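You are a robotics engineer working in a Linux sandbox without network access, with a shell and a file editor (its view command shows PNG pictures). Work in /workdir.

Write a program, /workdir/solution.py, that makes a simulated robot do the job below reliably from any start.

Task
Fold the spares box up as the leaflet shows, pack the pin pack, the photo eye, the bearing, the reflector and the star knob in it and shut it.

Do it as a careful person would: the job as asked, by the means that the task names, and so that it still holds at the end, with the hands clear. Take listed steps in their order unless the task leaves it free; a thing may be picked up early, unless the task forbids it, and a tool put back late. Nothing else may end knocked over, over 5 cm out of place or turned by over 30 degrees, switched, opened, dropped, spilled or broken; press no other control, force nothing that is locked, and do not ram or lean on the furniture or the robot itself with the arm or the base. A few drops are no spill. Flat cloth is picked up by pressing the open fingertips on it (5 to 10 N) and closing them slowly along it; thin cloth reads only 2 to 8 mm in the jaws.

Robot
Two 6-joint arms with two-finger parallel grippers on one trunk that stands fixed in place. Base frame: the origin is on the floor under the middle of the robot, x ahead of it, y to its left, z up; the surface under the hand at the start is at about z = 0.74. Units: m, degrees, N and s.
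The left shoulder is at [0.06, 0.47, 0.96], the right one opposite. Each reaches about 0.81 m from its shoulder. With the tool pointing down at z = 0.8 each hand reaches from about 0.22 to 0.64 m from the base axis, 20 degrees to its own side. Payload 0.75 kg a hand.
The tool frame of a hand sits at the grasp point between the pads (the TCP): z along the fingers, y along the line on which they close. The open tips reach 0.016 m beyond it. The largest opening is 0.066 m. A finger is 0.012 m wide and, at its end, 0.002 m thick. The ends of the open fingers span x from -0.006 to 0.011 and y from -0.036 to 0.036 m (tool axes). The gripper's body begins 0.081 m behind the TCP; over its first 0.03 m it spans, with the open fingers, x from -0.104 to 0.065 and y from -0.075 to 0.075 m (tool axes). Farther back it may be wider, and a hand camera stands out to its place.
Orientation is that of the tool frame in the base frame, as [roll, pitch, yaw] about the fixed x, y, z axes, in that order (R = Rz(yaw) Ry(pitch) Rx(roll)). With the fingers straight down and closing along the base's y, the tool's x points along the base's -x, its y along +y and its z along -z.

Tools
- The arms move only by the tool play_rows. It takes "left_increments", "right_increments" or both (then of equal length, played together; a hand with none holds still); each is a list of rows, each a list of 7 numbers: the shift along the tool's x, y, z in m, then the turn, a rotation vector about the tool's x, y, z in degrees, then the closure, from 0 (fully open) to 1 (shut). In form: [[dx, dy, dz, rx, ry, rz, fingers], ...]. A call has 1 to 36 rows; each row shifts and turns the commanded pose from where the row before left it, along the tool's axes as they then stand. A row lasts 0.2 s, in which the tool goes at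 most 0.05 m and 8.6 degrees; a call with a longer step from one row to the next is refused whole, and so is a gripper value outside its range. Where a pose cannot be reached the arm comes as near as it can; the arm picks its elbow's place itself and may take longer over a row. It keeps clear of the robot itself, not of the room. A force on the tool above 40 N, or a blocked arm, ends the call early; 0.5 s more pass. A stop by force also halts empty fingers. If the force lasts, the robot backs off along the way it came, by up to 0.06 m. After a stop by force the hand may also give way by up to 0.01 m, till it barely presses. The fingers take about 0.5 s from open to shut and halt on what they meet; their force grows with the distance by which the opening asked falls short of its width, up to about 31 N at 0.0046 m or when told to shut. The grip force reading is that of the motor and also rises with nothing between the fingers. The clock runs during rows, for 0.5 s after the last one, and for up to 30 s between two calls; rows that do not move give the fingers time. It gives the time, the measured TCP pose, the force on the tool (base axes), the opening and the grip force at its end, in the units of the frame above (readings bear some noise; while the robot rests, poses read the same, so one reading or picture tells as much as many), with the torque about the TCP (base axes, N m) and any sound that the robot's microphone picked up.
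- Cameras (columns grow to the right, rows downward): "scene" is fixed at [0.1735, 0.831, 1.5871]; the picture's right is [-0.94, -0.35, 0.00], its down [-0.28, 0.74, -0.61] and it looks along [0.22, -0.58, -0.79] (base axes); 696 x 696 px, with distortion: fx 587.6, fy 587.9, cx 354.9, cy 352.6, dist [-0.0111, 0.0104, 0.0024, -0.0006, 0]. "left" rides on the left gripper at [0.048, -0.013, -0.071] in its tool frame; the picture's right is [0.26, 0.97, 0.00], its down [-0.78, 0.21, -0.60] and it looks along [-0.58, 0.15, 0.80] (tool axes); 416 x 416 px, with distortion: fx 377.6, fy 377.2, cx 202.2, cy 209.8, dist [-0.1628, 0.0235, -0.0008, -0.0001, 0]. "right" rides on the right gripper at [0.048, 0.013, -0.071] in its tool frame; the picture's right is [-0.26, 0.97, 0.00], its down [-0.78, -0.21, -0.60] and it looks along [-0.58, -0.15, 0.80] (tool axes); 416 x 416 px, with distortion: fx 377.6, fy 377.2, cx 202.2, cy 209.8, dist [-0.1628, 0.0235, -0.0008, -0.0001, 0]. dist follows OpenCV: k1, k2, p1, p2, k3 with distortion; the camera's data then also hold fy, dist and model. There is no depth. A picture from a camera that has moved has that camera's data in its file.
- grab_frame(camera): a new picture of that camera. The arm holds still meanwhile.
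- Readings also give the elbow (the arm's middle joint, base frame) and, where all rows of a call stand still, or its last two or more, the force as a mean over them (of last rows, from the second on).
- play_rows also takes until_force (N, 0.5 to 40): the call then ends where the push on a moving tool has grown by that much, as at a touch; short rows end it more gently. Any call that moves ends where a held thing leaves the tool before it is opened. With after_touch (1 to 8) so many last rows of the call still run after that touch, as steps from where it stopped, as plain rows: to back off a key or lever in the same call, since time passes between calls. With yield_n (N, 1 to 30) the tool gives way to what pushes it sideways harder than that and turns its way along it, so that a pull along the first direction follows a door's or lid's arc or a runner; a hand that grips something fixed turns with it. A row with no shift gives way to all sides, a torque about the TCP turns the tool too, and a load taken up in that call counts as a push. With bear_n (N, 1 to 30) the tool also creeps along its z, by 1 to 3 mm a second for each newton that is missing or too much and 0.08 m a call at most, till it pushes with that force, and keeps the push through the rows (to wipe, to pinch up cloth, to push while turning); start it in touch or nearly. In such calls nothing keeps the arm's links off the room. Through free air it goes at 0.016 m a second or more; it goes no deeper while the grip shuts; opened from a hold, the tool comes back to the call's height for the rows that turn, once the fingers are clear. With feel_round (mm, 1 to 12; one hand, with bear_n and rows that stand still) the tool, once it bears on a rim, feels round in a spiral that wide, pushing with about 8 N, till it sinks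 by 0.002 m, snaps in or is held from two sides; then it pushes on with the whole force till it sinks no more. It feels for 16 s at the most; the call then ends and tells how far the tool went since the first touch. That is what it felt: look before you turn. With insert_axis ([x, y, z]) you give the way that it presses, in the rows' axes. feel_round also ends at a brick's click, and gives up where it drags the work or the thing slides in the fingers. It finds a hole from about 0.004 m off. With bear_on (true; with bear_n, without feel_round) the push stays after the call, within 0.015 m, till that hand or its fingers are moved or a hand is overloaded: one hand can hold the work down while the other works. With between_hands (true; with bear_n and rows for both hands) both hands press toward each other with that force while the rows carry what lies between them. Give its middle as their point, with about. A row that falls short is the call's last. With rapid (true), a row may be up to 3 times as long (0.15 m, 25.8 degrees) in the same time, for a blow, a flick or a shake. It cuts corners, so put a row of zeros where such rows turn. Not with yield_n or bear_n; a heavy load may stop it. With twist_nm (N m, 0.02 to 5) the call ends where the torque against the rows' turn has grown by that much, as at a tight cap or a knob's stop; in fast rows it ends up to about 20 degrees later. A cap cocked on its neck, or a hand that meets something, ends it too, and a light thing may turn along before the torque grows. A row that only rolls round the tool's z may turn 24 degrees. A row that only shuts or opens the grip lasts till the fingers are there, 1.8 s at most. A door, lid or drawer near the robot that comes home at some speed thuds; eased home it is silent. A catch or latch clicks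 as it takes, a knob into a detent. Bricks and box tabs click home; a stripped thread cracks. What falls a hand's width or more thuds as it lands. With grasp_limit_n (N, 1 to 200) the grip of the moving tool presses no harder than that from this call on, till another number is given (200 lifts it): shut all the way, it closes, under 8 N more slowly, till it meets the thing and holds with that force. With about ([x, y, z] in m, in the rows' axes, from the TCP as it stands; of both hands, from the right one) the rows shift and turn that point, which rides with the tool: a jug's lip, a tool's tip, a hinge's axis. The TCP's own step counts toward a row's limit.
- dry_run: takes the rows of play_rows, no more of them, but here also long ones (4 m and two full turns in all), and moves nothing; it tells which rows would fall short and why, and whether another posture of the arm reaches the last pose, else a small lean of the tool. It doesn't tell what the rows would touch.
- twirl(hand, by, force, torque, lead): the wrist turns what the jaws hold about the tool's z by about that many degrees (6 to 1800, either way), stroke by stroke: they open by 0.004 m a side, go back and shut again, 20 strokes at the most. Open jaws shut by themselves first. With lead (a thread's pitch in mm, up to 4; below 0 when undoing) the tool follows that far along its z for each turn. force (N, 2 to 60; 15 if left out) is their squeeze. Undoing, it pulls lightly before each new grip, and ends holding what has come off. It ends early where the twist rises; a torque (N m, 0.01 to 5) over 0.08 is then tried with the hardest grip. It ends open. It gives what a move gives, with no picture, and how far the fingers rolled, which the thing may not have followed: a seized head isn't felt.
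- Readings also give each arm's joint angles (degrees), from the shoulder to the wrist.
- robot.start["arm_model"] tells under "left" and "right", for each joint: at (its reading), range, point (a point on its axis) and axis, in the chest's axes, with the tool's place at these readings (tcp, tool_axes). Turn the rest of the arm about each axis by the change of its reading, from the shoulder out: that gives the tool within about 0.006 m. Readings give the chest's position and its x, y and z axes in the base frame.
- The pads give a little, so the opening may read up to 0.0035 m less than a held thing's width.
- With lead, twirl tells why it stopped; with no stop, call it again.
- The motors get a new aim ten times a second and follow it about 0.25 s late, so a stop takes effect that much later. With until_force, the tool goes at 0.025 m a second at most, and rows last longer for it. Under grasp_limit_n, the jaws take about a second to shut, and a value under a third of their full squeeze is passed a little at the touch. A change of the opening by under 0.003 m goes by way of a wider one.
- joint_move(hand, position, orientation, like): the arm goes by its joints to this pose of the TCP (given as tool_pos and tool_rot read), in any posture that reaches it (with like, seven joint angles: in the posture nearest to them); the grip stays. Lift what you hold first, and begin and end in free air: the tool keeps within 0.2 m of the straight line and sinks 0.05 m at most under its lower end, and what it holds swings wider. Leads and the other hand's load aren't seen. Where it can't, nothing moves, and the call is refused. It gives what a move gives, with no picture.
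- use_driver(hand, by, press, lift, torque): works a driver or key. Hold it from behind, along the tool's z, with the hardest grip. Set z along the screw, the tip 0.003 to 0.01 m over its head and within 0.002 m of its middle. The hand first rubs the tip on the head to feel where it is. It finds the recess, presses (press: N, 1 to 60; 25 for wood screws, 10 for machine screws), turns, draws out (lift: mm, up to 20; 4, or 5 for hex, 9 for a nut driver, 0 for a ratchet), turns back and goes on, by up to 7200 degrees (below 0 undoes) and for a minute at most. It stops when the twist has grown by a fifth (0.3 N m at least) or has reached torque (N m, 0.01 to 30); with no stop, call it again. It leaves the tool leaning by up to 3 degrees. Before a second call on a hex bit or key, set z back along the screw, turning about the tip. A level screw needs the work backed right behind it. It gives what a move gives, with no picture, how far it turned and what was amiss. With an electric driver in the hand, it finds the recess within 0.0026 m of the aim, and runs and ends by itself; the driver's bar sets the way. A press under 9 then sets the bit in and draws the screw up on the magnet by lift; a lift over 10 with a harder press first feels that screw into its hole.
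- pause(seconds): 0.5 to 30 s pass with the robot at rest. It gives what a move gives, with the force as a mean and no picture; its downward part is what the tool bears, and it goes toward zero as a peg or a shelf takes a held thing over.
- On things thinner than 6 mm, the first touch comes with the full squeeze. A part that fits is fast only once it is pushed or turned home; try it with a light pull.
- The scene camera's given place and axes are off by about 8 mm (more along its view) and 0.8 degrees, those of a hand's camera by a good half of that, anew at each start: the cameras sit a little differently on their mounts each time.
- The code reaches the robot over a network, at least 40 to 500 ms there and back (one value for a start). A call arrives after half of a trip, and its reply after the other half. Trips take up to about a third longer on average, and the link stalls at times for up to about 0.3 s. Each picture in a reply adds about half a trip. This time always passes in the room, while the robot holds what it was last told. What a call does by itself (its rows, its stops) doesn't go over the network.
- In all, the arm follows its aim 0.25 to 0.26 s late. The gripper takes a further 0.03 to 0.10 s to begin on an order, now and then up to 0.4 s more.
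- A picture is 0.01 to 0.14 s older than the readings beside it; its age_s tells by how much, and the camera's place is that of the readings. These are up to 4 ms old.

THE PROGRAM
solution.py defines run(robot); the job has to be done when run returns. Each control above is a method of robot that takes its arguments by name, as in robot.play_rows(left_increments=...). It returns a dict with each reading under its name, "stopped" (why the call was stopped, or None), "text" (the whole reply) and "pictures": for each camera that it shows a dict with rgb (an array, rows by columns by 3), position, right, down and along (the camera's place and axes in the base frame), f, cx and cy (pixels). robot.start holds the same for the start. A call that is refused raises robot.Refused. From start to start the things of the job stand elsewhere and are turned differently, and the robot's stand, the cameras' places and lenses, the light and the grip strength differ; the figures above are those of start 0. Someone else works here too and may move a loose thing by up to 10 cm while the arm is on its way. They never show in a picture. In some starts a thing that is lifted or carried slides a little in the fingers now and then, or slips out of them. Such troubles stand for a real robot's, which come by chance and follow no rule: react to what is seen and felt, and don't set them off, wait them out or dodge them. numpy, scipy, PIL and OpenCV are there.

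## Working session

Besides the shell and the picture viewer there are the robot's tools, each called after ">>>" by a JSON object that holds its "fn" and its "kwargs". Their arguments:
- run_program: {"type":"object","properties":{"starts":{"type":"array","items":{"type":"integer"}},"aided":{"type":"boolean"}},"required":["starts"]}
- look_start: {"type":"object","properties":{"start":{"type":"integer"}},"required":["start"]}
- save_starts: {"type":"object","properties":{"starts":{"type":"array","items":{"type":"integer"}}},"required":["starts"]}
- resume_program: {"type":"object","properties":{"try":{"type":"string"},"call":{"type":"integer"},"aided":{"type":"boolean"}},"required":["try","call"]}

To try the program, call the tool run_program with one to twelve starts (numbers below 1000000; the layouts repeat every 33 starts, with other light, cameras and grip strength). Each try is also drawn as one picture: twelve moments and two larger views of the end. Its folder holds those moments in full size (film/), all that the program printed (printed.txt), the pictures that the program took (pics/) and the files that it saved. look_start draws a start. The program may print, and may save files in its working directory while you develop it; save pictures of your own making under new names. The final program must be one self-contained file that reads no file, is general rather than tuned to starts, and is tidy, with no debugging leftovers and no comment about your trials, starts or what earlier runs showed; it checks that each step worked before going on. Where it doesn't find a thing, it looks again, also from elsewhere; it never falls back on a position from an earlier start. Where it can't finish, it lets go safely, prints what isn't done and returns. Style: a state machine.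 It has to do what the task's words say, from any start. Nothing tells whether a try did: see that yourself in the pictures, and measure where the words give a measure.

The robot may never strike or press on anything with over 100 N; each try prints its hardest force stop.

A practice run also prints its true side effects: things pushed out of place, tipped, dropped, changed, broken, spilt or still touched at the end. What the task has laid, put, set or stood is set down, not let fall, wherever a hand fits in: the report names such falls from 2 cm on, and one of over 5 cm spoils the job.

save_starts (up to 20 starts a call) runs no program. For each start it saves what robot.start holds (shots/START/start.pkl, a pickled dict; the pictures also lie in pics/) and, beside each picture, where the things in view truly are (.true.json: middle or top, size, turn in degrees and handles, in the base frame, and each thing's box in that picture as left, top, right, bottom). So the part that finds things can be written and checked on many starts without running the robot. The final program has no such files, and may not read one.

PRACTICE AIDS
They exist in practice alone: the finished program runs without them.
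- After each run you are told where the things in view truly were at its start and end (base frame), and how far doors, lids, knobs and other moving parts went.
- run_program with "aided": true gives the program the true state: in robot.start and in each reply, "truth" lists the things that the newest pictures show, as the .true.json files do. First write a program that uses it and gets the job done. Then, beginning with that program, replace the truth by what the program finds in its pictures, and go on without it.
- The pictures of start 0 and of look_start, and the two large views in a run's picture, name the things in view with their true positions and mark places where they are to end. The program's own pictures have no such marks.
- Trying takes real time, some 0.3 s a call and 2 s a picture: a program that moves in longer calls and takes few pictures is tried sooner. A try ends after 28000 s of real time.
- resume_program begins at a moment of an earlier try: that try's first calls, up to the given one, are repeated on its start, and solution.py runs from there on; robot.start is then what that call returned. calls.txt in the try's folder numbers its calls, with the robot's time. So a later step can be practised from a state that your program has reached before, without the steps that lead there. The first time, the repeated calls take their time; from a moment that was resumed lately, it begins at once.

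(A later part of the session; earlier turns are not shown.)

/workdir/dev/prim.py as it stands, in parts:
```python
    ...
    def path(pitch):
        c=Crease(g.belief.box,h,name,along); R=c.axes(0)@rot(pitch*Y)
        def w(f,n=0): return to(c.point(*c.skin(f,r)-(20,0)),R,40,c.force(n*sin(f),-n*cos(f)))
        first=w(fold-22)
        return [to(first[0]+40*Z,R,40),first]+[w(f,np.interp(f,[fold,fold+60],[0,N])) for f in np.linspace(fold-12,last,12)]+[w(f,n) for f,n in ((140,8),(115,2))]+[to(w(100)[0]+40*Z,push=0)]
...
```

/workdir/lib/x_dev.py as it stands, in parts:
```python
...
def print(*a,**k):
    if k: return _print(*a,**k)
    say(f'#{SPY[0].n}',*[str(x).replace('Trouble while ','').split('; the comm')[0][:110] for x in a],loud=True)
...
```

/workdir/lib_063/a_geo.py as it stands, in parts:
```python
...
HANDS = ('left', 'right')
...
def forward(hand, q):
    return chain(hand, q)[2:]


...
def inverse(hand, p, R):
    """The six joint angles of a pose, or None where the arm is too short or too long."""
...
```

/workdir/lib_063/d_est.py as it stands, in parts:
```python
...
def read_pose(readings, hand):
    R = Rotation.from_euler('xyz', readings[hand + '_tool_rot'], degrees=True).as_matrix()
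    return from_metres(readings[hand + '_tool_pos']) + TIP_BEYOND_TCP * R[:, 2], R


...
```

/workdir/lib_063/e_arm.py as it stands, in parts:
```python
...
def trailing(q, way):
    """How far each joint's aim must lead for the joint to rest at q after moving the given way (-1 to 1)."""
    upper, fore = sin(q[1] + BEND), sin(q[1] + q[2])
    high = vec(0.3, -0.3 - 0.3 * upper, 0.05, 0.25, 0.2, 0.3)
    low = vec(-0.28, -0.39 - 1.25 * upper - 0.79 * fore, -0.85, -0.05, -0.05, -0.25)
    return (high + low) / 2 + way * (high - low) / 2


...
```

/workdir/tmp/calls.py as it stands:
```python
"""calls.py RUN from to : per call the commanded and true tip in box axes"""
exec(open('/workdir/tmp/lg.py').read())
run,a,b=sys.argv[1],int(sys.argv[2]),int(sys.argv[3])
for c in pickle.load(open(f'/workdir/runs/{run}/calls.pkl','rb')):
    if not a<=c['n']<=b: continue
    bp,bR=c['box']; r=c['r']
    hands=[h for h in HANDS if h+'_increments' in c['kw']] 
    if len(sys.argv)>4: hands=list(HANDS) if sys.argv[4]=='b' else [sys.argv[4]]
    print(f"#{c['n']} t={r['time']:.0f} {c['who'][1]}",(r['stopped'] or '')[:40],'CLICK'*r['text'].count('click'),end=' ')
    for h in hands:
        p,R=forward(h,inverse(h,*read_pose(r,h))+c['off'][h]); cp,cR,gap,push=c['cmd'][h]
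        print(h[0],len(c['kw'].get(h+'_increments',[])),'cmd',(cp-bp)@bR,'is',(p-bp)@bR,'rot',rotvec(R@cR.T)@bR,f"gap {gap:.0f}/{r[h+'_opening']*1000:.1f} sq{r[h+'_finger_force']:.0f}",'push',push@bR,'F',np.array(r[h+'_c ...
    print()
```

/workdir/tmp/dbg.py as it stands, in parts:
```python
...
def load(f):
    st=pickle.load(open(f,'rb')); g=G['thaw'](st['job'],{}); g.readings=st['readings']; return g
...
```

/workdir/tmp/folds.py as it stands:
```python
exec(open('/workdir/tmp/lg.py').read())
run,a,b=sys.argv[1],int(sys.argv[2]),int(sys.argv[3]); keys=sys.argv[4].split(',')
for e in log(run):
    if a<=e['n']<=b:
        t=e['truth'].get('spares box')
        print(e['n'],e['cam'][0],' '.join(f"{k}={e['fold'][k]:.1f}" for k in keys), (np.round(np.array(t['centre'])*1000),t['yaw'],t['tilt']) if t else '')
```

```bash
cd /workdir; cp -r lib lib_065; cut -c1-170 runs/064_start3/log.txt | grep -v "spot"
```

```text
resumed 169 337.1 337.1
#169 t=337 [0s cpu 0] fold_front_ears
 #169 carry from [389.2 284.6] -20 to [396.   -4.8]
  #172 look l 168/34 err[ 0.9 -1.4] -0.3 back ear-=-25(-31) 
  #178 look l+s 564/88 err[ 0.1 -2.6] -0.2  
  #181 look l+s 499/29 err[-0.3 -1.6] -0.2  
 #183 turn_ear front ear- (-10, -10) 1.5
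  #185 look r 28/1 err[-1.6 -2.5] -0.6  
  #193 look r+s 499/49 err[ 0.3 -2.5] -0.4  ->front ear-=82
 #193 turn_ear front ear+ (0, 10) 1.5
  #195 look r 69/29 err[ 0.1 -2.4] -1.0  
  #203 look r+s 496/68 err[ 0.7 -2.3] 0.3  ->front ear+=84
#204 t=419 [158s cpu 6] lift_front
 #204 work inner 0 along0 pitch0 at [391.3  -5.7] 1
  #207 look r 73/1 err[-1.7 -3.8] 0.2  
  #209 look r 60/5 err[-2.1 -3.6] 0.3  
  #220 look r+s 547/20 err[-0.1 -2.7] 0.0  ->inner=13
#220 t=448 [205s cpu 7] roll_front
  #224 look l+s 500/30 err[ 0.2 -2.4] 0.1  
 #226 roll
  #228 look r 48/7 err[-1.3 -2.2] -0.2  
   MSG#239 heard: click, click
  #243 look r+s 385/30 err[-0.7 -1.6] -0.3 front ear+=85(90) front ear-=82(90) ->front=91 ->top=80 ->inner=99
#244 t=504 [303s cpu 11] crease_lid
 #244 work wing- 0 along0 pitch0 at [392.7  -4.4] 1
  #247 look l 70/27 err[-0.4 -0.8] -0.6  
  #249 look l 58/7 err[-0.4 -0.4] -0.6  
  #261 look l+s 417/40 err[-0.7 -1.9] -0.6  ->wing-=9
 #261 work wing- 9 along0 pitch0 at [396.7  -5.1] 2
  #263 look l 60/9 err[-0.4 -0.5] -0.7  
   MSG#268 stopped in row 3 (left hand): the held thing left the tool; the commanded pose is now the measured one
  #272 look l+s 405/57 err[-1.3 -1.6] -0.2 wing-=47(50) ->wing-=47
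 #272 work wing- 47 along0 pitch0 at [409.3 -10.4] -3
  #274 look l 71/24 err[-0.2  0.3] -0.1 wing-=47(50) 
  #281 look l+s 344/30 err[ 0.1 -1.9] -0.2  ->wing-=71
 #281 work wing- 71 along0 pitch0 at [410.9 -11.1] -3
  #283 look l 81/31 err[ 1.1 -0.4] -0.1  
   MSG#288 stopped in row 3 (left hand): the force on the tool passed its limit at 40 N (the readings are from after the stop); the commanded
  #292 look l+s 480/54 err[-0.9 -1.8] -0.4  ->wing-=93
 #292 work wing+ 0 along0 pitch0 at [415.9 -16.2] -6
  #294 look l 130/7 err[-1.9  0.4] -0.8  
  #296 look l 81/10 err[-1.9  1.1] -0.8  
  #308 look l+s 552/47 err[-0.9 -1. ] -0.2  ->wing+=9
 #308 work wing+ 9 along0 pitch0 at [411.9 -17. ] -5
  #310 look l 81/5 err[-1.1  0.3] -0.5  
  #318 look l+s 455/60 err[-0.7 -1.6] -0.1  ->wing+=40
 #318 work wing+ 40 along0 pitch0 at [399.7 -19.4] -1
  #320 look l 83/7 err[-0.7 -0.6] -0.2  
  #327 look l+s 400/30 err[-1.1 -1.5] -0.3  ->wing+=72
 #327 work wing+ 72 along0 pitch0 at [398.1 -19.5] -1
  #329 look l 93/16 err[-0.8 -0.5] -0.3  
  #338 look l+s 469/20 err[-1.1 -1.3] -0.7 wing+=92(98) ->wing+=92
 #338 work flap -0 along0 pitch0 at [392.1 -18.7] 0
  #340 look l 73/4 err[-0.1 -0.4] -0.5 wing+=93(98) 
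  #342 look l 71/2 err[0.3 0.2] -0.5 wing+=94(98) 
  #354 look l+s 299/22 err[-1.2 -0.2] 0.3  ->flap=9
 #354 work flap 9 along0 pitch0 at [392.2 -21.8] 0
  #356 look l 51/3 err[-0.4  0.5] 0.4  
  #364 look l+s 275/31 err[-0.8 -0.3] 0.4  ->flap=39
#364 t=705 [668s cpu 21] fold_back_ears
  #368 look r+s 413/34 err[-0.5 -0.1] 0.6  
 #370 sweep back ear-
  #372 look l 118/50 err[-1.2 -1. ] 0.1  
  #379 look l+s 406/46 err[-0.8 -1.5] -0.4 front ear+=85(90) front ear-=82(90) back ear-=98(101) ->back ear-=98
 #379 sweep back ear+
  #381 poor fit 59/51
  #381 look l 59/51 err[-0.5 -2. ] -0.1 front ear+=85(90) front ear-=82(90) back ear-=98(101) 
  #388 look l+s 444/68 err[-0.2 -1.3] 0.2 front ear+=85(90) back ear+=97(101) front ear-=82(90) back ear-=98(101) ->back ear+=97
#388 t=764 [772s cpu 26] raise_back
 #388 lift_lid
  #390 look l 56/7 err[0.6 0.9] 0.5 flap=38(42) front ear+=85(90) back ear+=97(101) front ear-=82(90) back ear-=98(101) 
  #395 look l+s 340/42 err[-0.5 -0.1] 0.1 lid=4(-0) flap=38(43) back ear+=97(101) back ear-=97(101) ->back=8 ->lid=4
 #395 push_up
  #403 look s+r 216/41 err[-0.8 -0.8] 0.3 back ear+=97(101) back ear-=97(101) ->back=42 ->lid=4
#404 t=813 [858s cpu 28] pack
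 #404 stow pin pack [ 446. -230.] right [31.9 15.   0. ] 90 15
 #404 take pin pack [ 446. -230.] right [31.9 15.   0. ]
  #413 look r+s 219/90 err[ 0.3 -1.2] 0.3 back ear+=97(101) back ear-=97(101) 
  #420 look r 117/40 err[0.7 0.2] -0.3 back ear-=97(101) 
 #420 stow photo eye [ 502. -286.] right [22.6 15.   0. ] 90 15
 #420 take photo eye [ 502. -286.] right [22.6 15.   0. ]
  #429 look r+s 221/71 err[ 0.7 -0.4] 0.1 front=93(89) back ear-=97(101) 
  #436 look r 89/56 err[0.2 0.2] -0.2 back ear-=97(101) 
 #436 stow bearing [ 578.  -202.4] right [27.3 15.   0. ] 90 15
 #436 take bearing [ 578.  -202.4] right [27.3 15.   0. ]
#441 packing the parts: the bearing is not rightly in the fingers
#441 t=879 [943s cpu 34] recover
  #445 look s 231/38 err[-0.3 -0.7] 0.3 flap=40(46) back ear-=97(101) 
#445 t=887 [953s cpu 35] pack
 #445 stow bearing [ 528.8 -262.1] right [23.9 15.   0. ] 90 15
 #445 take bearing [ 528.8 -262.1] right [23.9 15.   0. ]
  #454 look r+s 277/78 err[-0.2 -1.2] 0.2 back ear-=98(101) 
  #461 look r 101/25 err[-0.9 -0.9] -0.3 back ear-=98(101) 
 #461 stow reflector [548.3 627.4] left [17.  5.  0.] -90 5
 #461 take reflector [548.3 627.4] left [17.  5.  0.]
  #471 look l+s 221/62 err[-1.1 -1.2] -0.0 front ear+=85(90) 
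  #478 look l 116/28 err[-0.9  0.2] 0.1 flap=42(46) back ear+=97(101) 
 #480 stow star knob [ 317.  -220.5] right [74.2 15.   0. ] 90 15
 #480 take star knob [ 317.  -220.5] right [74.2 15.   0. ]
  #490 look r+s 204/65 err[ 0.4 -1.3] 0.4 back ear+=97(101) front ear-=82(90) 
  #497 look r 55/35 err[ 0.8 -1.1] 0.1 back ear+=97(101) front ear-=82(90) 
#497 t=976 [1073s cpu 40] shut
 #497 lean_lid
  #500 look r+s 269/79 err[-0.5 -0.7] 0.1 front ear+=85(90) back ear+=97(101) front ear-=82(90) 
   insist left [2.4 1.9 1.3] [ 2.8 -3.  -5.4]
 #505 tuck
  #508 look r+s 101/11 err[ 0.5 -1.4] -0.3 back=86(91) lid=56(51) back ear+=97(101) ->back=86 ->lid=56
   insist right [ 0.4 -0.7  0.9] [-2.1 -2.8  1.7]
   insist right [ 0.5 -0.5  0.2] [ 1.7  6.3 -3.4]
  #523 look r+s 189/10 err[ 0.4 -1.5] -0.1 front ear-=82(90) ->back=86 ->lid=93 ->flap=86
#524 The box is folded, packed and shut.
END #524 t=1055 real 1202s cpu 44s None {'survey': 1, 'calibrate': 2, 'make_room': 1, 'fold_sides': 10, 'fold_front_ears': 9, 'lift_front': 2, 'roll_front': 1, 'crease_li
```

View /workdir/runs/064_start3/film.png

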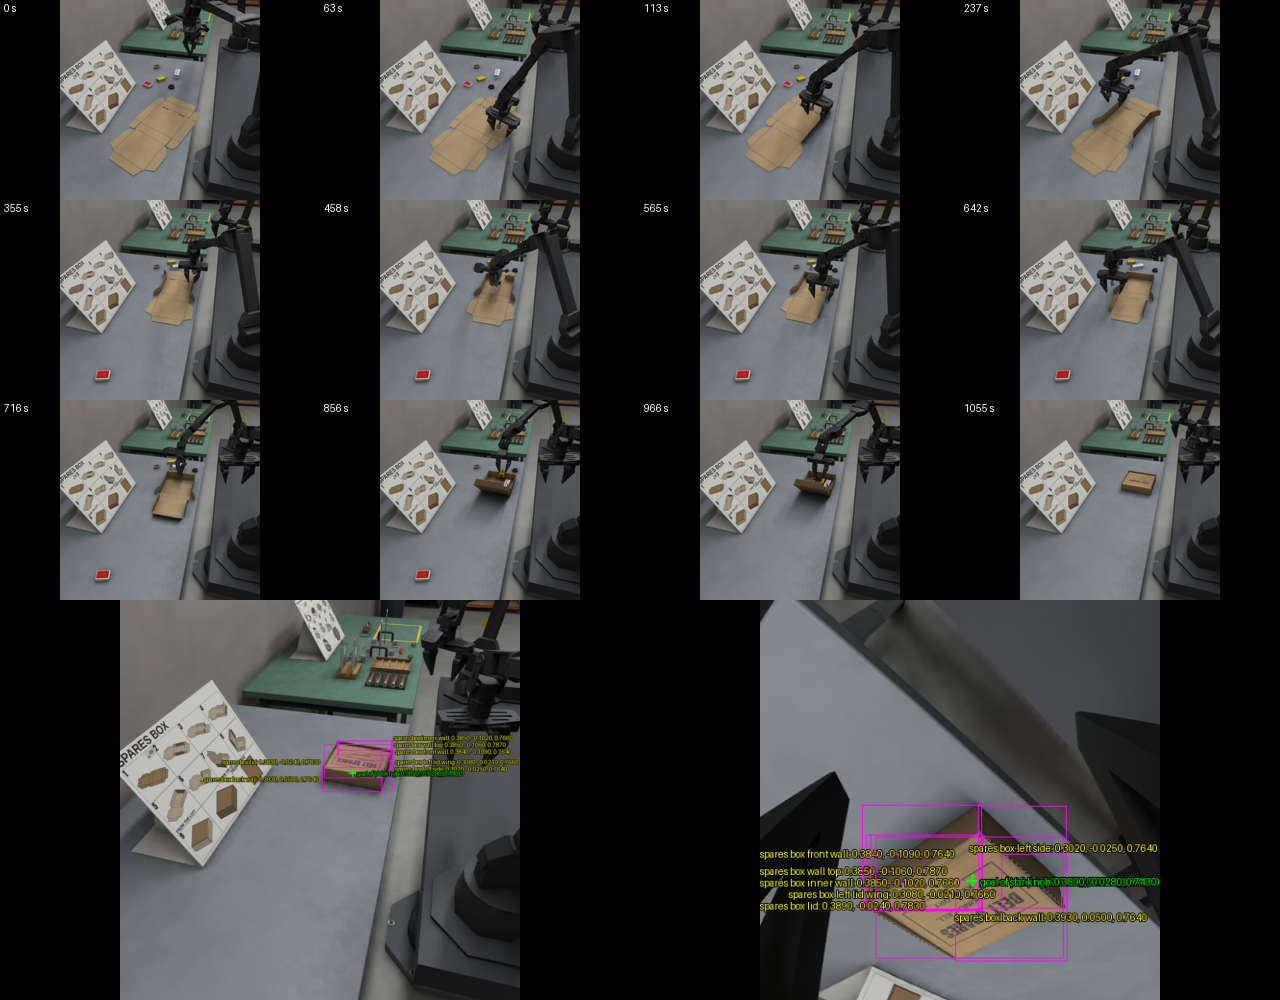

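```bash
cd /workdir; cut -c1-170 runs/065_start10/log.txt | grep -v "spot" | sed -n 1,60p; grep -A30 "shut$" runs/065_start10/log.txt | cut -c1-170; ls pics start0/pics | head -20; grep -h "front ear" runs/064_start3/log.txt | head -0
```

```text
resumed 159 344.6 344.6
#159 t=345 [0s cpu 0] fold_front_ears
 #159 carry from [385.8 281.4] 54 to [388.   2.]
  #162 look l 165/45 err[5.4 2. ] 0.4 side+=94(89) back ear-=-19(-26) 
  #168 look l+s 590/154 err[4.4 0.6] -0.6 back ear-=-21(-26) 
  #171 look l+s 601/79 err[4.8 0.8] -0.5 back ear-=-22(-26) 
 #173 turn_ear front ear- (-10, -10) 1.5
  #176 look r 25/1 err[2.8 2. ] -0.7 back ear-=-22(-26) 
  #184 look r+s 699/42 err[5.5 0.2] 0.1  ->front ear-=81
 #184 turn_ear front ear+ (0, 10) 1.5
  #186 look r 83/24 err[4.1 0.2] -0.8  
  #194 look r+s 649/76 err[5.9 1.2] -0.0  ->front ear+=85
#195 t=444 [151s cpu 5] lift_front
 #195 carry from [388.1   2.8] 6 to [388.   2.]
  #198 look l 188/21 err[ 7.4 -0.3] -0.4  
  #204 look l+s 627/58 err[4.8 0.6] -0.0  
 #204 work inner -0 along0 pitch0 at [387.2   1.4] 0
  #207 look r 72/8 err[3.7 0.3] -0.2  
  #209 look r 66/3 err[3.3 1.1] -0.2  
  #223 look r+s 422/30 err[ 5.1 -0.5] 0.0  ->inner=12
#223 t=499 [233s cpu 6] roll_front
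  #227 look l+s 544/113 err[ 5.  -1.2] 0.1  
 #229 roll
  #231 look r 47/8 err[ 2.6 -0.9] -0.2  
   MSG#237 stopped in row 5 (right hand): the held thing left the tool; the commanded pose is now the measured one
  #248 look r+s 542/49 err[5.3 0.7] 0.3 front=84(90) front ear-=81(90) ->front=84 ->top=80 ->inner=99
 #248 roll
  #250 look r 32/3 err[4.3 0.4] 0.8 front=85(90) 
   MSG#261 heard: click, click
  #265 look r+s 523/47 err[5.1 0.2] 0.4 front=84(90) ->front=84 ->top=80 ->inner=99
#266 t=610 [400s cpu 13] crease_lid
 #266 work wing- -0 along0 pitch0 at [394.9   8.8] 1
  #269 look l 72/40 err[5.7 2.2] 0.5  
  #271 look l 57/12 err[6.4 3.7] 0.7  
  #285 look l+s 550/90 err[5.1 0.6] 0.3  ->wing-=-1
 #285 work wing- -1 along0 pitch0 at [395.9   8.4] 1
  #287 look l 49/14 err[5.3 2.8] 0.3  
  #301 look l+s 537/76 err[5.7 1. ] -0.5  ->wing-=8
 #301 work wing- 8 along0 pitch0 at [400.3   7. ] 1
  #303 look l 54/18 err[5.7 3.2] -0.5  
  #311 look l+s 483/85 err[5.5 1. ] -0.4  ->wing-=48
 #311 work wing- 48 along0 pitch0 at [401.5   7. ] 0
  #313 look l 80/28 err[6.3 3. ] -0.2  
  #320 look l+s 457/69 err[5.5 1. ] 0.4  ->wing-=69
 #320 work wing- 69 along0 pitch0 at [402.5   7. ] 1
  #322 look l 77/23 err[6.3 2.7] 0.4  
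  #331 look l+s 533/78 err[5.5 0.3] 0.3  ->wing-=93
 #331 work wing+ -0 along0 pitch0 at [403.5   7.7] 1
  #333 look l 121/11 err[4.4 2.9] 0.0  
  #335 look l 76/13 err[4.2 4.1] -0.0  
   MSG#344 stopped in row 16 (left hand): the force on the tool passed its limit at 40 N (the readings are from after the stop); the commande
  #348 look l+s 560/69 err[4.7 0.4] -0.1  ->wing+=7
 #348 work wing+ 7 along0 pitch0 at [401.3   7.6] 1
  #350 look l 79/11 err[4.2 2.8] -0.3  
  #358 look l+s 561/54 err[5.  0.4] 0.4  ->wing+=39
 #358 work wing+ 39 along0 pitch0 at [393.    6.6] 3
  #360 look l 91/10 err[5.  2.2] 0.5  
  #367 look l+s 578/44 err[4.6 0.6] 0.3  ->wing+=72
 #367 work wing+ 72 along0 pitch0 at [387.4   6.4] 3
#527 t=1152 [1177s cpu 55] shut
 #527 lean_lid
  #530 look r+s 264/174 err[5.  2.1] 0.0 back ear+=90(101) side-=86(91) 
   insist left [0.3 1.1 0.8] [ 6.2 -7.8 -5.4]
 #535 tuck
  #538 look r+s 305/196 err[5.1 0.8] 0.2 back ear+=90(101) ->back=90 ->lid=51
   insist right [1.1 1.1 1. ] [-2.8 -3.3  3.9]
   insist right [ 0.6 -0.7  1. ] [ 1.5  6.8 -3.5]
  #553 look r+s 327/33 err[5.  0.2] -0.2 flap=50(88) back ear+=90(98) back ear-=103(98) ->back=90 ->lid=93 ->flap=50
  ASSIST flap 50->88
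#554 The box is folded, packed and shut.
END #554 t=1238 real 1291s cpu 63s None {'survey': 1, 'calibrate': 2, 'make_room': 2, 'fold_sides': 9, 'fold_front_ears': 8, 'lift_front': 3, 'roll_front': 2, 'crease_lid
pics:

start0/pics:
000_left.json
000_left.png
000_right.json
000_right.png
000_scene.json
000_scene.png
```

```bash
cd /workdir; python - <<'EOF'
import cv2
im=cv2.imread('/workdir/shots/3/pics/000_scene.png'); c=im[160:480,0:280]; cv2.imwrite('/workdir/tmp/m.png',cv2.resize(c,None,fx=3,fy=3,interpolation=cv2.INTER_CUBIC))
EOF
```

```text
(no output)
```

View /workdir/tmp/m.png

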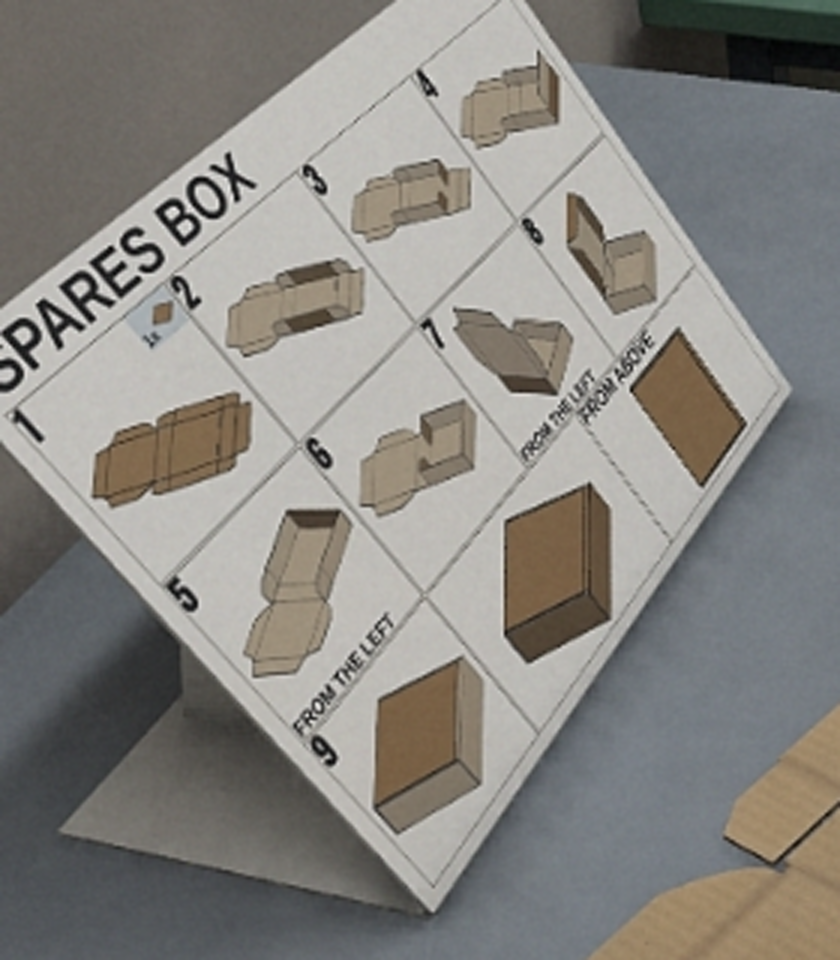

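```bash
cd /workdir; python tmp/calls.py 065_start10 229 262 right | cut -c1-200; echo; python tmp/calls.py 064_start3 226 240 right | cut -c1-200;  python tmp/folds.py 065_start10 229 266 "front,top,inner,front ear-,front ear+,side-,side+"
```

```text
#229 t=516 hold   r 0 cmd [-327.  -216.2  224.1] is [-327.4 -216.9  223.9] rot [-0.1  0.1  0.3] gap 66/66.0 sq0 push [0. 0. 0.] F [-0.5  2.9  0.2] T [ 0. -1. -1.] | 
#230 t=522 travel   r 26 cmd [  -0.  -183.1   63.3] is [  -1.9 -183.8   65. ] rot [ 0.3  0.3 -0. ] gap 66/66.0 sq0 push [0. 0. 0.] F [0.6 0.4 3.3] T [-0.  1.  0.] | 
#232 t=526 roll   r 9 cmd [   0.  -183.     3.3] is [   3.4 -181.1    5.3] rot [-0.2 -0.5 -0.2] gap 0/0.0 sq23 push [0. 0. 0.] F [-2.2 -2.   3.6] T [0. 1. 0.] | 
#233 t=531 roll   r 23 cmd [ -0.  -81.7  78.5] is [ -0.6 -86.5  75.1] rot [-0.3  0.2 -0.2] gap 0/0.0 sq23 push [0. 0. 0.] F [-6.5 -8.6  2.1] T [ 0. -1.  0.] | 
#234 t=535 roll   r 15 cmd [ -0. -79.  44.] is [ -4.  -79.7  38.9] rot [0.2 0.6 0.2] gap 31/31.4 sq3 push [  0.   2. -12.] F [-1.2 -2.3  9.9] T [ 3. -1. -1.] | 
#235 t=536 roll   r 2 cmd [ -0.  -74.5  39.6] is [ -4.3 -77.4  34.6] rot [-0.1  0.4  0.1] gap 27/28.3 sq2 push [  0.   0. -11.] F [-4.  -3.2  9.9] T [ 2. -1.  1.] | 
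#236 t=538 roll   r 5 cmd [  0. -67.  25.] is [ -6.  -67.6  20.8] rot [0.2 0.5 0.5] gap 40/39.6 sq0 push [ 0.  0. -5.] F [-5.2 -7.2  6.5] T [ 2. -0.  1.] | 
#237 t=540 roll stopped in row 5 (right hand): the held   r 5 cmd [  0.  -66.5   7. ] is [ -3.4 -65.7   9.4] rot [0.1 0.2 0.5] gap 33/36.7 sq1 push [0. 0. 0.] F [-2.1 -0.8 -0.5] T [ 2. -1.  0.] | 
#238 t=542 roll   r 1 cmd [  0.  -66.5   7. ] is [  1.7 -66.   12. ] rot [ 0.2 -0.3  0.1] gap 33/31.0 sq3 push [0. 0. 0.] F [-5.2 -6.3 -1.7] T [1. 1. 1.] | 
#239 t=544 roll   r 5 cmd [ -0.  -71.5   6. ] is [  3.8 -68.9  18.6] rot [ 1.1 -0.9 -0.1] gap 0/17.0 sq29 push [0. 0. 0.] F [ 2.9  4.1 -5.3] T [ 5. -2. -1.] | 
#240 t=546 roll   r 4 cmd [  0. -74.   6.] is [  4.4 -69.7  19.9] rot [ 1.1 -1.  -0.1] gap 0/15.1 sq23 push [ 0. -0.  6.] F [ 7.8  8.6 -7.4] T [-0.  1.  0.] | 
#241 t=548 roll   r 4 cmd [  0. -74.   6.] is [  7.3 -70.5  24. ] rot [ 1.1 -1.3 -0. ] gap 0/9.8 sq33 push [ 0. -0. 12.] F [ 3.   0.2 -9.3] T [-1.  1.  1.] | 
#242 t=550 roll   r 8 cmd [  0. -74.   6.] is [  3.9 -73.7  14.3] rot [ 0.6 -0.7  0.1] gap 0/8.4 sq33 push [ -0.   0. -10.] F [2.1 0.9 6.6] T [-1.  0.  1.] | 
#243 t=552 roll   r 5 cmd [  0. -74.   6.] is [  4.  -73.9  14.2] rot [ 0.5 -0.7  0.1] gap 0/8.4 sq32 push [ -0.   0. -20.] F [ 2.9  1.9 16.8] T [-2.  0.  1.] | 
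#244 t=554 roll   r 4 cmd [  0. -74.   6.] is [  4.  -74.1  14. ] rot [ 0.6 -0.7  0.1] gap 0/8.4 sq33 push [ -0.   0. -27.] F [ 1.2  1.  21.2] T [ 0. -1.  1.] | 
#245 t=558 roll   r 16 cmd [ -0. -74.  85.] is [  4.  -73.2  98. ] rot [ 0.9 -1.   0.1] gap 66/66.0 sq0 push [0. 0. 0.] F [ 1.   0.5 -4.7] T [ 1.  0. -1.] | 
#246 t=562 travel   r 14 cmd [ -47.3 -152.7  126. ] is [ -49.6 -151.8  126.4] rot [ 0.3 -0.  -0. ] gap 66/66.0 sq0 push [0. 0. 0.] F [ 6.9  8.1 -1. ] T [-1.  1. -1.] | 
#249 t=570 travel   r 19 cmd [  -0.3 -182.6   70.6] is [   1.8 -181.1   71.5] rot [0.  0.  0.2] gap 66/66.0 sq0 push [0. 0. 0.] F [1.3 0.1 4.2] T [-0.  1.  0.] | 
#251 t=574 roll   r 9 cmd [   0.  -182.6   10.6] is [   0.4 -181.8    9.5] rot [ 0.2 -0.2 -0.1] gap 0/0.0 sq23 push [0. 0. 0.] F [ 0.6 -0.5  2.7] T [ 1. -0.  0.] | 
#252 t=579 roll   r 20 cmd [  0.  -83.   59.4] is [ -0.8 -83.5  60.1] rot [-0.1  0.3 -0. ] gap 0/0.0 sq23 push [0. 0. 0.] F [ 0.2 -1.2 -4.1] T [ 1. -1.  0.] | 
#253 t=582 roll   r 11 cmd [  0. -79.  44.] is [-11.5 -86.2  29. ] rot [-1.6  1.8  0.8] gap 31/31.2 sq0 push [ -0.   2. -12.] F [-6.1 -7.   2.9] T [ 1. -0.  0.] | 
#254 t=583 roll   r 2 cmd [  0.  -74.5  39.6] is [ -8.3 -86.1  25.3] rot [-1.9  1.7  0.1] gap 27/27.4 sq0 push [  0.  -0. -11.] F [-6.1 -7.8  2. ] T [ 1. -0.  1.] | 
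#255 t=585 roll   r 5 cmd [ -0. -67.  25.] is [ -3.5 -72.7  18.2] rot [-1.   0.9 -0.1] gap 40/40.3 sq0 push [-0.  0. -5.] F [-6.9 -9.   1.4] T [1. 0. 1.] | 
#256 t=587 roll   r 5 cmd [ -0.  -66.5   7. ] is [ -2.7 -67.5   6.4] rot [-0.3  0.3 -0.1] gap 33/33.1 sq0 push [0. 0. 0.] F [-0.4 -0.3  2.8] T [-1.  1.  0.] | 
#257 t=589 roll   r 5 cmd [ -0.  -71.5   6. ] is [ -0.7 -74.4   4.9] rot [-0.1  0.4  0.1] gap 0/8.2 sq33 push [0. 0. 0.] F [ 7.9 10.8 -0.2] T [-1.  1. -1.] | 
#258 t=590 roll   r 4 cmd [  0. -74.   6.] is [ -0.6 -74.5   6.7] rot [-0.3  0.4  0. ] gap 0/8.2 sq33 push [ 0. -0.  6.] F [ 4.9  4.3 -9.2] T [-1. -0.  0.] | 
#259 t=592 roll   r 6 cmd [  0. -74.   6.] is [ -2.1 -76.8   4.1] rot [-0.4  0.4  0.1] gap 0/8.2 sq33 push [ -0.   0. -10.] F [-1.6 -2.6 10.2] T [0. 2. 0.] | 
#260 t=594 roll   r 5 cmd [  0. -74.   6.] is [ -2.  -76.8   3.9] rot [-0.5  0.4  0.2] gap 0/8.2 sq33 push [ -0.   0. -20.] F [ 0.2  0.4 17.9] T [-0.  0.  1.] | 
#261 t=596 roll  CLICKCLICK r 4 cmd [  0. -74.   6.] is [ -1.9 -76.8   3.8] rot [-0.5  0.5  0.2] gap 0/8.2 sq33 push [ -0.   0. -27.] F [ 2.4  2.9 26.1] T [-2.  2.  1.] | 
#262 t=600 roll   r 16 cmd [ -0. -74.  85.] is [  0.8 -75.3  84.9] rot [-0.4  0.2  0.1] gap 66/66.0 sq0 push [0. 0. 0.] F [ 0.4  2.1 -4.8] T [ 0. -1. -0.] | 

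#226 t=464 hold   r 0 cmd [-206.2 -238.2  226.1] is [-207.4 -239.1  225.1] rot [-0.2  0.1  0.2] gap 66/65.8 sq0 push [0. 0. 0.] F [2.8 2.7 1.1] T [-0. -0. -1.] | 
#227 t=468 travel   r 18 cmd [  -0.  -182.9   63.3] is [  -1.1 -180.8   62.4] rot [-0.  -0.   0.4] gap 66/65.8 sq0 push [0. 0. 0.] F [-1.5  0.2  3.3] T [-0.  1. -0.] | 
#229 t=470 roll   r 8 cmd [  -0.  -183.     3.3] is [   3.  -181.8    6. ] rot [ 0.1 -0.4 -0.3] gap 0/0.0 sq25 push [0. 0. 0.] F [-4.9 -2.2  3.1] T [0. 1. 0.] | 
#230 t=475 roll   r 23 cmd [  0.  -81.7  78.5] is [  0.8 -86.4  76.7] rot [-0.1  0.5 -0.3] gap 0/0.0 sq25 push [0. 0. 0.] F [-7.1 -8.8  1.8] T [ 0. -0.  0.] | 
#231 t=479 roll   r 15 cmd [  0. -79.  44.] is [ -2.8 -79.8  40.4] rot [ 0.5  0.4 -0.1] gap 31/31.7 sq2 push [  0.   2. -12.] F [-2.6 -2.5  9.2] T [ 3. -1. -1.] | 
#232 t=480 roll   r 2 cmd [  0.  -74.5  39.6] is [ -2.7 -78.   39.1] rot [ 0.2  0.8 -0.1] gap 27/28.1 sq0 push [  0.  -0. -11.] F [-6.5 -6.5 15.8] T [ 3. -0.  0.] | 
#233 t=482 roll   r 5 cmd [ -0. -67.  25.] is [ -3.4 -69.   22.5] rot [0.1 0.9 0. ] gap 40/40.5 sq0 push [ 0.  0. -5.] F [-6.9 -7.1  5.4] T [2. 0. 0.] | 
#234 t=483 roll   r 5 cmd [  0.  -66.5   7. ] is [ -1.2 -65.6   9.7] rot [0.4 0.1 0.3] gap 33/35.2 sq4 push [0. 0. 0.] F [-1.3 -1.1  7.2] T [1. 1. 0.] | 
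#235 t=485 roll   r 5 cmd [  0.  -71.5   6. ] is [ -1.9 -76.1   6.2] rot [-0.3  0.7  0.2] gap 0/8.5 sq20 push [0. 0. 0.] F [2.6 4.4 0.3] T [-2. -0. -1.] | 
#236 t=486 roll   r 4 cmd [ -0. -74.   6.] is [ -2.  -76.1   6.2] rot [-0.3  0.7  0.2] gap 0/8.5 sq20 push [ 0. -0.  6.] F [-1.5 -1.7 -7.3] T [ 1. -1. -0.] | 
#237 t=488 roll   r 6 cmd [ -0. -74.   6.] is [ -1.7 -76.2   6.2] rot [0.  0.4 0.2] gap 0/8.5 sq20 push [ -0.   0. -10.] F [-2.1 -2.7 14.6] T [-2. -1. -0.] | 
#238 t=490 roll   r 5 cmd [ -0. -74.   6.] is [ -1.9 -76.4   5.5] rot [0.  0.5 0.1] gap 0/8.5 sq20 push [ -0.   0. -20.] F [-4.1 -6.6 22.8] T [1. 0. 0.] | 
#239 t=491 roll  CLICKCLICK r 4 cmd [ -0. -74.   6.] is [ -1.8 -76.2   4.3] rot [0.  0.5 0.1] gap 0/8.5 sq20 push [ -0.   0. -27.] F [-2.  -4.  26.6] T [-1.  1.  1.] | 
#240 t=495 roll   r 16 cmd [  0. -74.  85.] is [ -0.6 -74.9  82.7] rot [0.1 0.2 0.4] gap 66/66.0 sq0 push [0. 0. 0.] F [ 2.   2.8 -4.2] T [-0. -1.  0.] | 
231 r front=0.0 top=2.3 inner=11.6 front ear-=81.3 front ear+=87.1 side-=89.6 side+=89.6 (array([392.,   3., 741.]), 0.0, 0)
247 r front=89.5 top=76.8 inner=102.0 front ear-=89.6 front ear+=89.6 side-=90.1 side+=90.0 (array([399.,   8., 742.]), 1.0, 0)
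248 s front=89.5 top=76.8 inner=102.0 front ear-=89.6 front ear+=89.6 side-=90.1 side+=90.0 (array([399.,   8., 742.]), 1.0, 0)
250 r front=89.5 top=76.8 inner=102.0 front ear-=89.6 front ear+=89.6 side-=90.1 side+=90.0 (array([399.,   8., 742.]), 1.0, 0)
264 r front=89.5 top=79.6 inner=99.3 front ear-=89.6 front ear+=89.6 side-=90.0 side+=90.0 (array([400.,   9., 742.]), 1.0, 0)
265 s front=89.5 top=79.6 inner=99.3 front ear-=89.6 front ear+=89.6 side-=90.0 side+=90.0 (array([400.,   9., 742.]), 1.0, 0)
```

```bash
cd /workdir; cat > tmp/stops.py <<'EOF'
exec(open('/workdir/tmp/lg.py').read())
for run in sorted(glob.glob('/workdir/runs/06[2-9]_*')+glob.glob('/workdir/runs/07*')):
    if not os.path.exists(run+'/calls.pkl') or (len(sys.argv)>1 and not any(a in run for a in sys.argv[1:])): continue
    C=pickle.load(open(run+'/calls.pkl','rb'))
    for i,c in enumerate(C):
        s=c['r']['stopped']
        if not s: continue
        hs=[h for h in HANDS if h+'_increments' in c['kw']]
        if not hs: continue
        h=hs[0]; kind='slip' if 'left the tool' in s else 'force' if 'force' in s else s[:40]
        def pose(c): return forward(h,inverse(h,*read_pose(c['r'],h))+c['off'][h])[0]
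        q=inverse(h,*read_pose(c['r'],h)); sag=forward(h,q+trailing(q,np.zeros(6)))[0]-forward(h,q)[0]
        for d in C[i+1:i+12]:
            if d['r']['stopped']: break
            if h+'_increments' in d['kw'] and not d['cmd'][h][3].any() and d['cmd'][h][0][2]>45:
                print(run[-11:],c['n'],kind,c['who'][1],h[0],'moved',np.round(pose(c)-c['cmd'][h][0]),'then',d['n'],'off',np.round(pose(d)-d['cmd'][h][0]),'lead',np.round(sag),'yield' if 'back' in c['r']['text'] else '')
                break
EOF
python tmp/stops.py | awk '{k=$3; n[k]++; if(n[k]<=28) print}' | sort -k3,3 | cut -c1-170; python - <<'EOF'
import pickle
C=pickle.load(open('/workdir/runs/065_start10/calls.pkl','rb'))
for c in C:
    if c['n'] in (237,344): print(c['r']['text'][:500]); print()
EOF
```

```text
/062_start0 258 force roll r moved [-0.  0. 40.] then 259 off [ 0. -1.  2.] lead [ 3.  5. 15.] 
/062_start0 296 force roll r moved [-9.  1. 36.] then 298 off [ 1.  3. 12.] lead [ 3.  5. 15.] 
/062_start0 69 force unpin l moved [  7.  -1. -61.] then 71 off [ 5. -0.  3.] lead [ 7. -1.  7.] 
/062_start0 84 force unpin l moved [  5.   0. -69.] then 86 off [ 3. -1.  4.] lead [ 7. -1.  7.] 
062_start21 239 force sweep r moved [  4. -63.  -2.] then 241 off [3. 0. 9.] lead [ 4.  5. 11.] 
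062_start21 263 force sweep r moved [ 19. -53.  -2.] then 265 off [ 2. -0.  9.] lead [ 4.  5. 11.] 
062_start21 70 force unpin l moved [  6.   0. -63.] then 72 off [ 7. -2.  4.] lead [ 6. -3.  7.] 
062_start21 83 force flatten l moved [16. -1.  6.] then 85 off [ 4. -0.  6.] lead [ 6. -3.  9.] 
062_start23 207 force sweep r moved [ 15. -63.  -2.] then 209 off [ 2. -0.  9.] lead [ 4.  5. 12.] 
062_start23 231 force sweep r moved [ 19. -54.  -0.] then 233 off [1. 1. 7.] lead [ 4.  5. 11.] 
062_start23 255 force sweep r moved [ 20. -55.  -2.] then 257 off [ 1. -0.  9.] lead [ 4.  5. 11.] 
062_start23 279 force sweep r moved [ 20. -51.   0.] then 281 off [3. 0. 8.] lead [ 4.  5. 11.] 
062_start23 303 force sweep r moved [ 22. -52.  -2.] then 305 off [ 1. -1.  8.] lead [ 4.  5. 11.] 
062_start23 327 force sweep r moved [ 18. -55.  -0.] then 329 off [2. 1. 6.] lead [ 4.  5. 11.] 
062_start23 351 force sweep r moved [ 13. -55.  -4.] then 353 off [ 4. -0. 11.] lead [ 4.  5. 11.] 
062_start23 375 force sweep r moved [ 19. -54.  -1.] then 377 off [ 3. -1.  8.] lead [ 4.  5. 11.] 
062_start23 399 force sweep r moved [ 22. -52.   0.] then 401 off [1. 0. 9.] lead [ 4.  5. 11.] 
062_start23 423 force sweep r moved [ 21. -52.  -2.] then 425 off [ 2. -1.  8.] lead [ 4.  5. 11.] 
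062_start27 246 force sweep r moved [  3. -65.  -1.] then 248 off [2. 1. 9.] lead [ 4.  5. 11.] 
062_start27 270 force sweep r moved [ 10. -49.  -8.] then 272 off [ 6. -0. 11.] lead [ 4.  5. 11.] 
062_start27 302 force sweep r moved [  5. -64.  -0.] then 304 off [3. 0. 9.] lead [ 4.  5. 11.] 
062_start27 326 force sweep r moved [ 16. -54.   0.] then 328 off [3. 2. 6.] lead [ 4.  5. 11.] 
062_start27 350 force sweep r moved [ 15. -52.  -1.] then 352 off [1. 1. 9.] lead [ 4.  5. 11.] 
062_start27 374 force sweep r moved [ 20. -50.  -2.] then 376 off [ 3.  2. 10.] lead [ 4.  5. 11.] 
062_start27 398 force sweep r moved [ 16. -55.  -0.] then 400 off [ 1. -1.  9.] lead [ 4.  5. 11.] 
062_start27 422 force sweep r moved [ 17. -53.  -3.] then 424 off [ 2.  2. 11.] lead [ 4.  5. 11.] 
062_start27 50 force unpin l moved [  6.  -1. -62.] then 52 off [ 6. -3.  3.] lead [ 6. -2.  6.] 
062_start27 61 force flatten l moved [-2.  1.  7.] then 63 off [ 5. -1.  4.] lead [ 6. -2.  7.] 
/062_start7 97 slip flatten l moved [-7. -3.  8.] then 102 off [5. 0. 5.] lead [ 6. -2. 10.] 
/063_start2 77 slip flatten l moved [5. 2. 9.] then 82 off [ 2. -2.  2.] lead [ 5. -3.  7.] 
/063_start2 89 slip flatten l moved [10. -1.  7.] then 94 off [-2.  0.  1.] lead [ 5. -3.  6.] 
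062_start21 112 slip unpin l moved [-1.  2.  1.] then 114 off [ 3. -4.  8.] lead [ 6. -3. 12.] 
062_start21 176 slip travel r moved [ 10. 224.  44.] then 177 off [1. 1. 1.] lead [ 4.  3. 17.] 
062_start27 121 slip unpin l moved [ 3. -4.  5.] then 123 off [ 2. -1.  8.] lead [ 7. -1. 11.] 
062_start27 70 slip flatten l moved [-2.  2.  9.] then 75 off [ 5. -2.  2.] lead [ 6. -2.  8.] 
062_start28 107 slip flatten l moved [5. 3. 8.] then 112 off [-2. -4.  5.] lead [ 2. -6. 10.] 
062_start28 77 slip flatten l moved [10.  3.  8.] then 82 off [-3. -2.  4.] lead [ 3. -5.  9.] 
062_start28 89 slip flatten l moved [11.  2.  7.] then 94 off [-1. -4.  3.] lead [ 3. -5.  9.] 
063_start10 110 slip unpin l moved [2. 2. 2.] then 112 off [-0. -5.  5.] lead [ 5. -4.  8.] 
063_start11 131 slip unpin l moved [-3. -1. -0.] then 133 off [ 3. -1.  4.] lead [ 6. -4.  7.] 
063_start11 149 slip flatten l moved [-4. -0.  7.] then 154 off [ 7. -1.  3.] lead [ 6. -4.  9.] 
063_start11 62 slip unpin l moved [-1.  0. -0.] then 64 off [ 2. -2.  6.] lead [ 4. -5.  9.] 
063_start11 90 slip flatten l moved [9. 2. 9.] then 95 off [-4. -3.  1.] lead [ 4. -5.  8.] 
063_start13 45 slip unpin l moved [0. 4. 1.] then 47 off [ 4. -2.  2.] lead [ 6. -3.  7.] 
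063_start13 63 slip flatten l moved [-2.  5.  8.] then 68 off [ 5. -3.  3.] lead [ 6. -4.  8.] 
063_start15 109 slip flatten l moved [-8. -2.  7.] then 114 off [ 5. -2.  5.] lead [ 6. -4. 11.] 
063_start15 67 slip unpin l moved [-2.  0. -1.] then 69 off [ 3. -3.  5.] lead [ 5. -4.  7.] 
063_start15 85 slip flatten l moved [-6. -1.  7.] then 90 off [ 4. -2.  2.] lead [ 5. -4. 10.] 
063_start15 97 slip flatten l moved [-7.  0.  8.] then 102 off [ 5. -2.  2.] lead [ 5. -4. 10.] 
063_start16 124 slip unpin l moved [-4. -3.  1.] then 126 off [ 3. -2.  4.] lead [ 6. -3.  8.] 
063_start16 152 slip flatten l moved [-7. -4.  9.] then 157 off [5. 1. 1.] lead [ 6. -3.  9.] 
063_start16 175 slip flatten l moved [-7. -6.  8.] then 180 off [ 6. -0.  4.] lead [ 6. -2. 10.] 
063_start16 204 slip unpin l moved [ 0.  2. -1.] then 206 off [ 2. -2.  9.] lead [ 6. -3. 11.] 
063_start18 101 slip unpin l moved [0. 1. 0.] then 103 off [ 2. -3.  8.] lead [ 6. -3. 10.] 
063_start18 140 slip flatten l moved [4. 3. 7.] then 145 off [-0. -2.  2.] lead [ 5. -4.  8.] 
063_start18 53 slip unpin l moved [-4. -3. -0.] then 55 off [ 4. -1.  4.] lead [ 6. -2.  8.] 
time: 540.2
left_tool_pos: [0.3899, 0.0218, 0.7541]
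left_tool_rot: [-137.1, 2.2, 177.4]
left_contact_force: [-1.2, 1.4, 2.1]
left_wrist_torque: [0.04, -0.08, 0.04]
left_opening: 0.0
left_finger_force: 24.9
left_joint angles: [43.4, 45.9, 0.0, 92.9, 75.1, 31.0, -24.1]
left_elbow: [0.2469, 0.2941, 1.1261]
right_tool_pos: [0.3907, -0.0616, 0.7679]
right_tool_rot: [177.9, -1.7, 178.0]
right_contact_force: [-2.1, -0.8, -0.5]
right_wrist_torque: [0.16, -0.13, 0.04]
right_opening: 0.0367
right_finger_f

time: 757.2
left_tool_pos: [0.4857, 0.2097, 0.7664]
left_tool_rot: [165.9, -0.9, 88.7]
left_contact_force: [-3.7, 2.1, 2.1]
left_wrist_torque: [-0.08, 0.02, 0.06]
left_opening: 0.0564
left_finger_force: 0.1
left_joint angles: [34.8, 38.5, 0.0, 92.7, -13.8, 38.2, -46.5]
left_elbow: [0.2521, 0.337, 1.1578]
right_tool_pos: [0.0554, -0.2114, 0.9823]
right_tool_rot: [177.3, 0.5, -92.3]
right_contact_force: [0.6, 0.6, 0.1]
right_wrist_torque: [-0.04, -0.04, 0.05]
right_opening: 0.066
right_finger_forc
```

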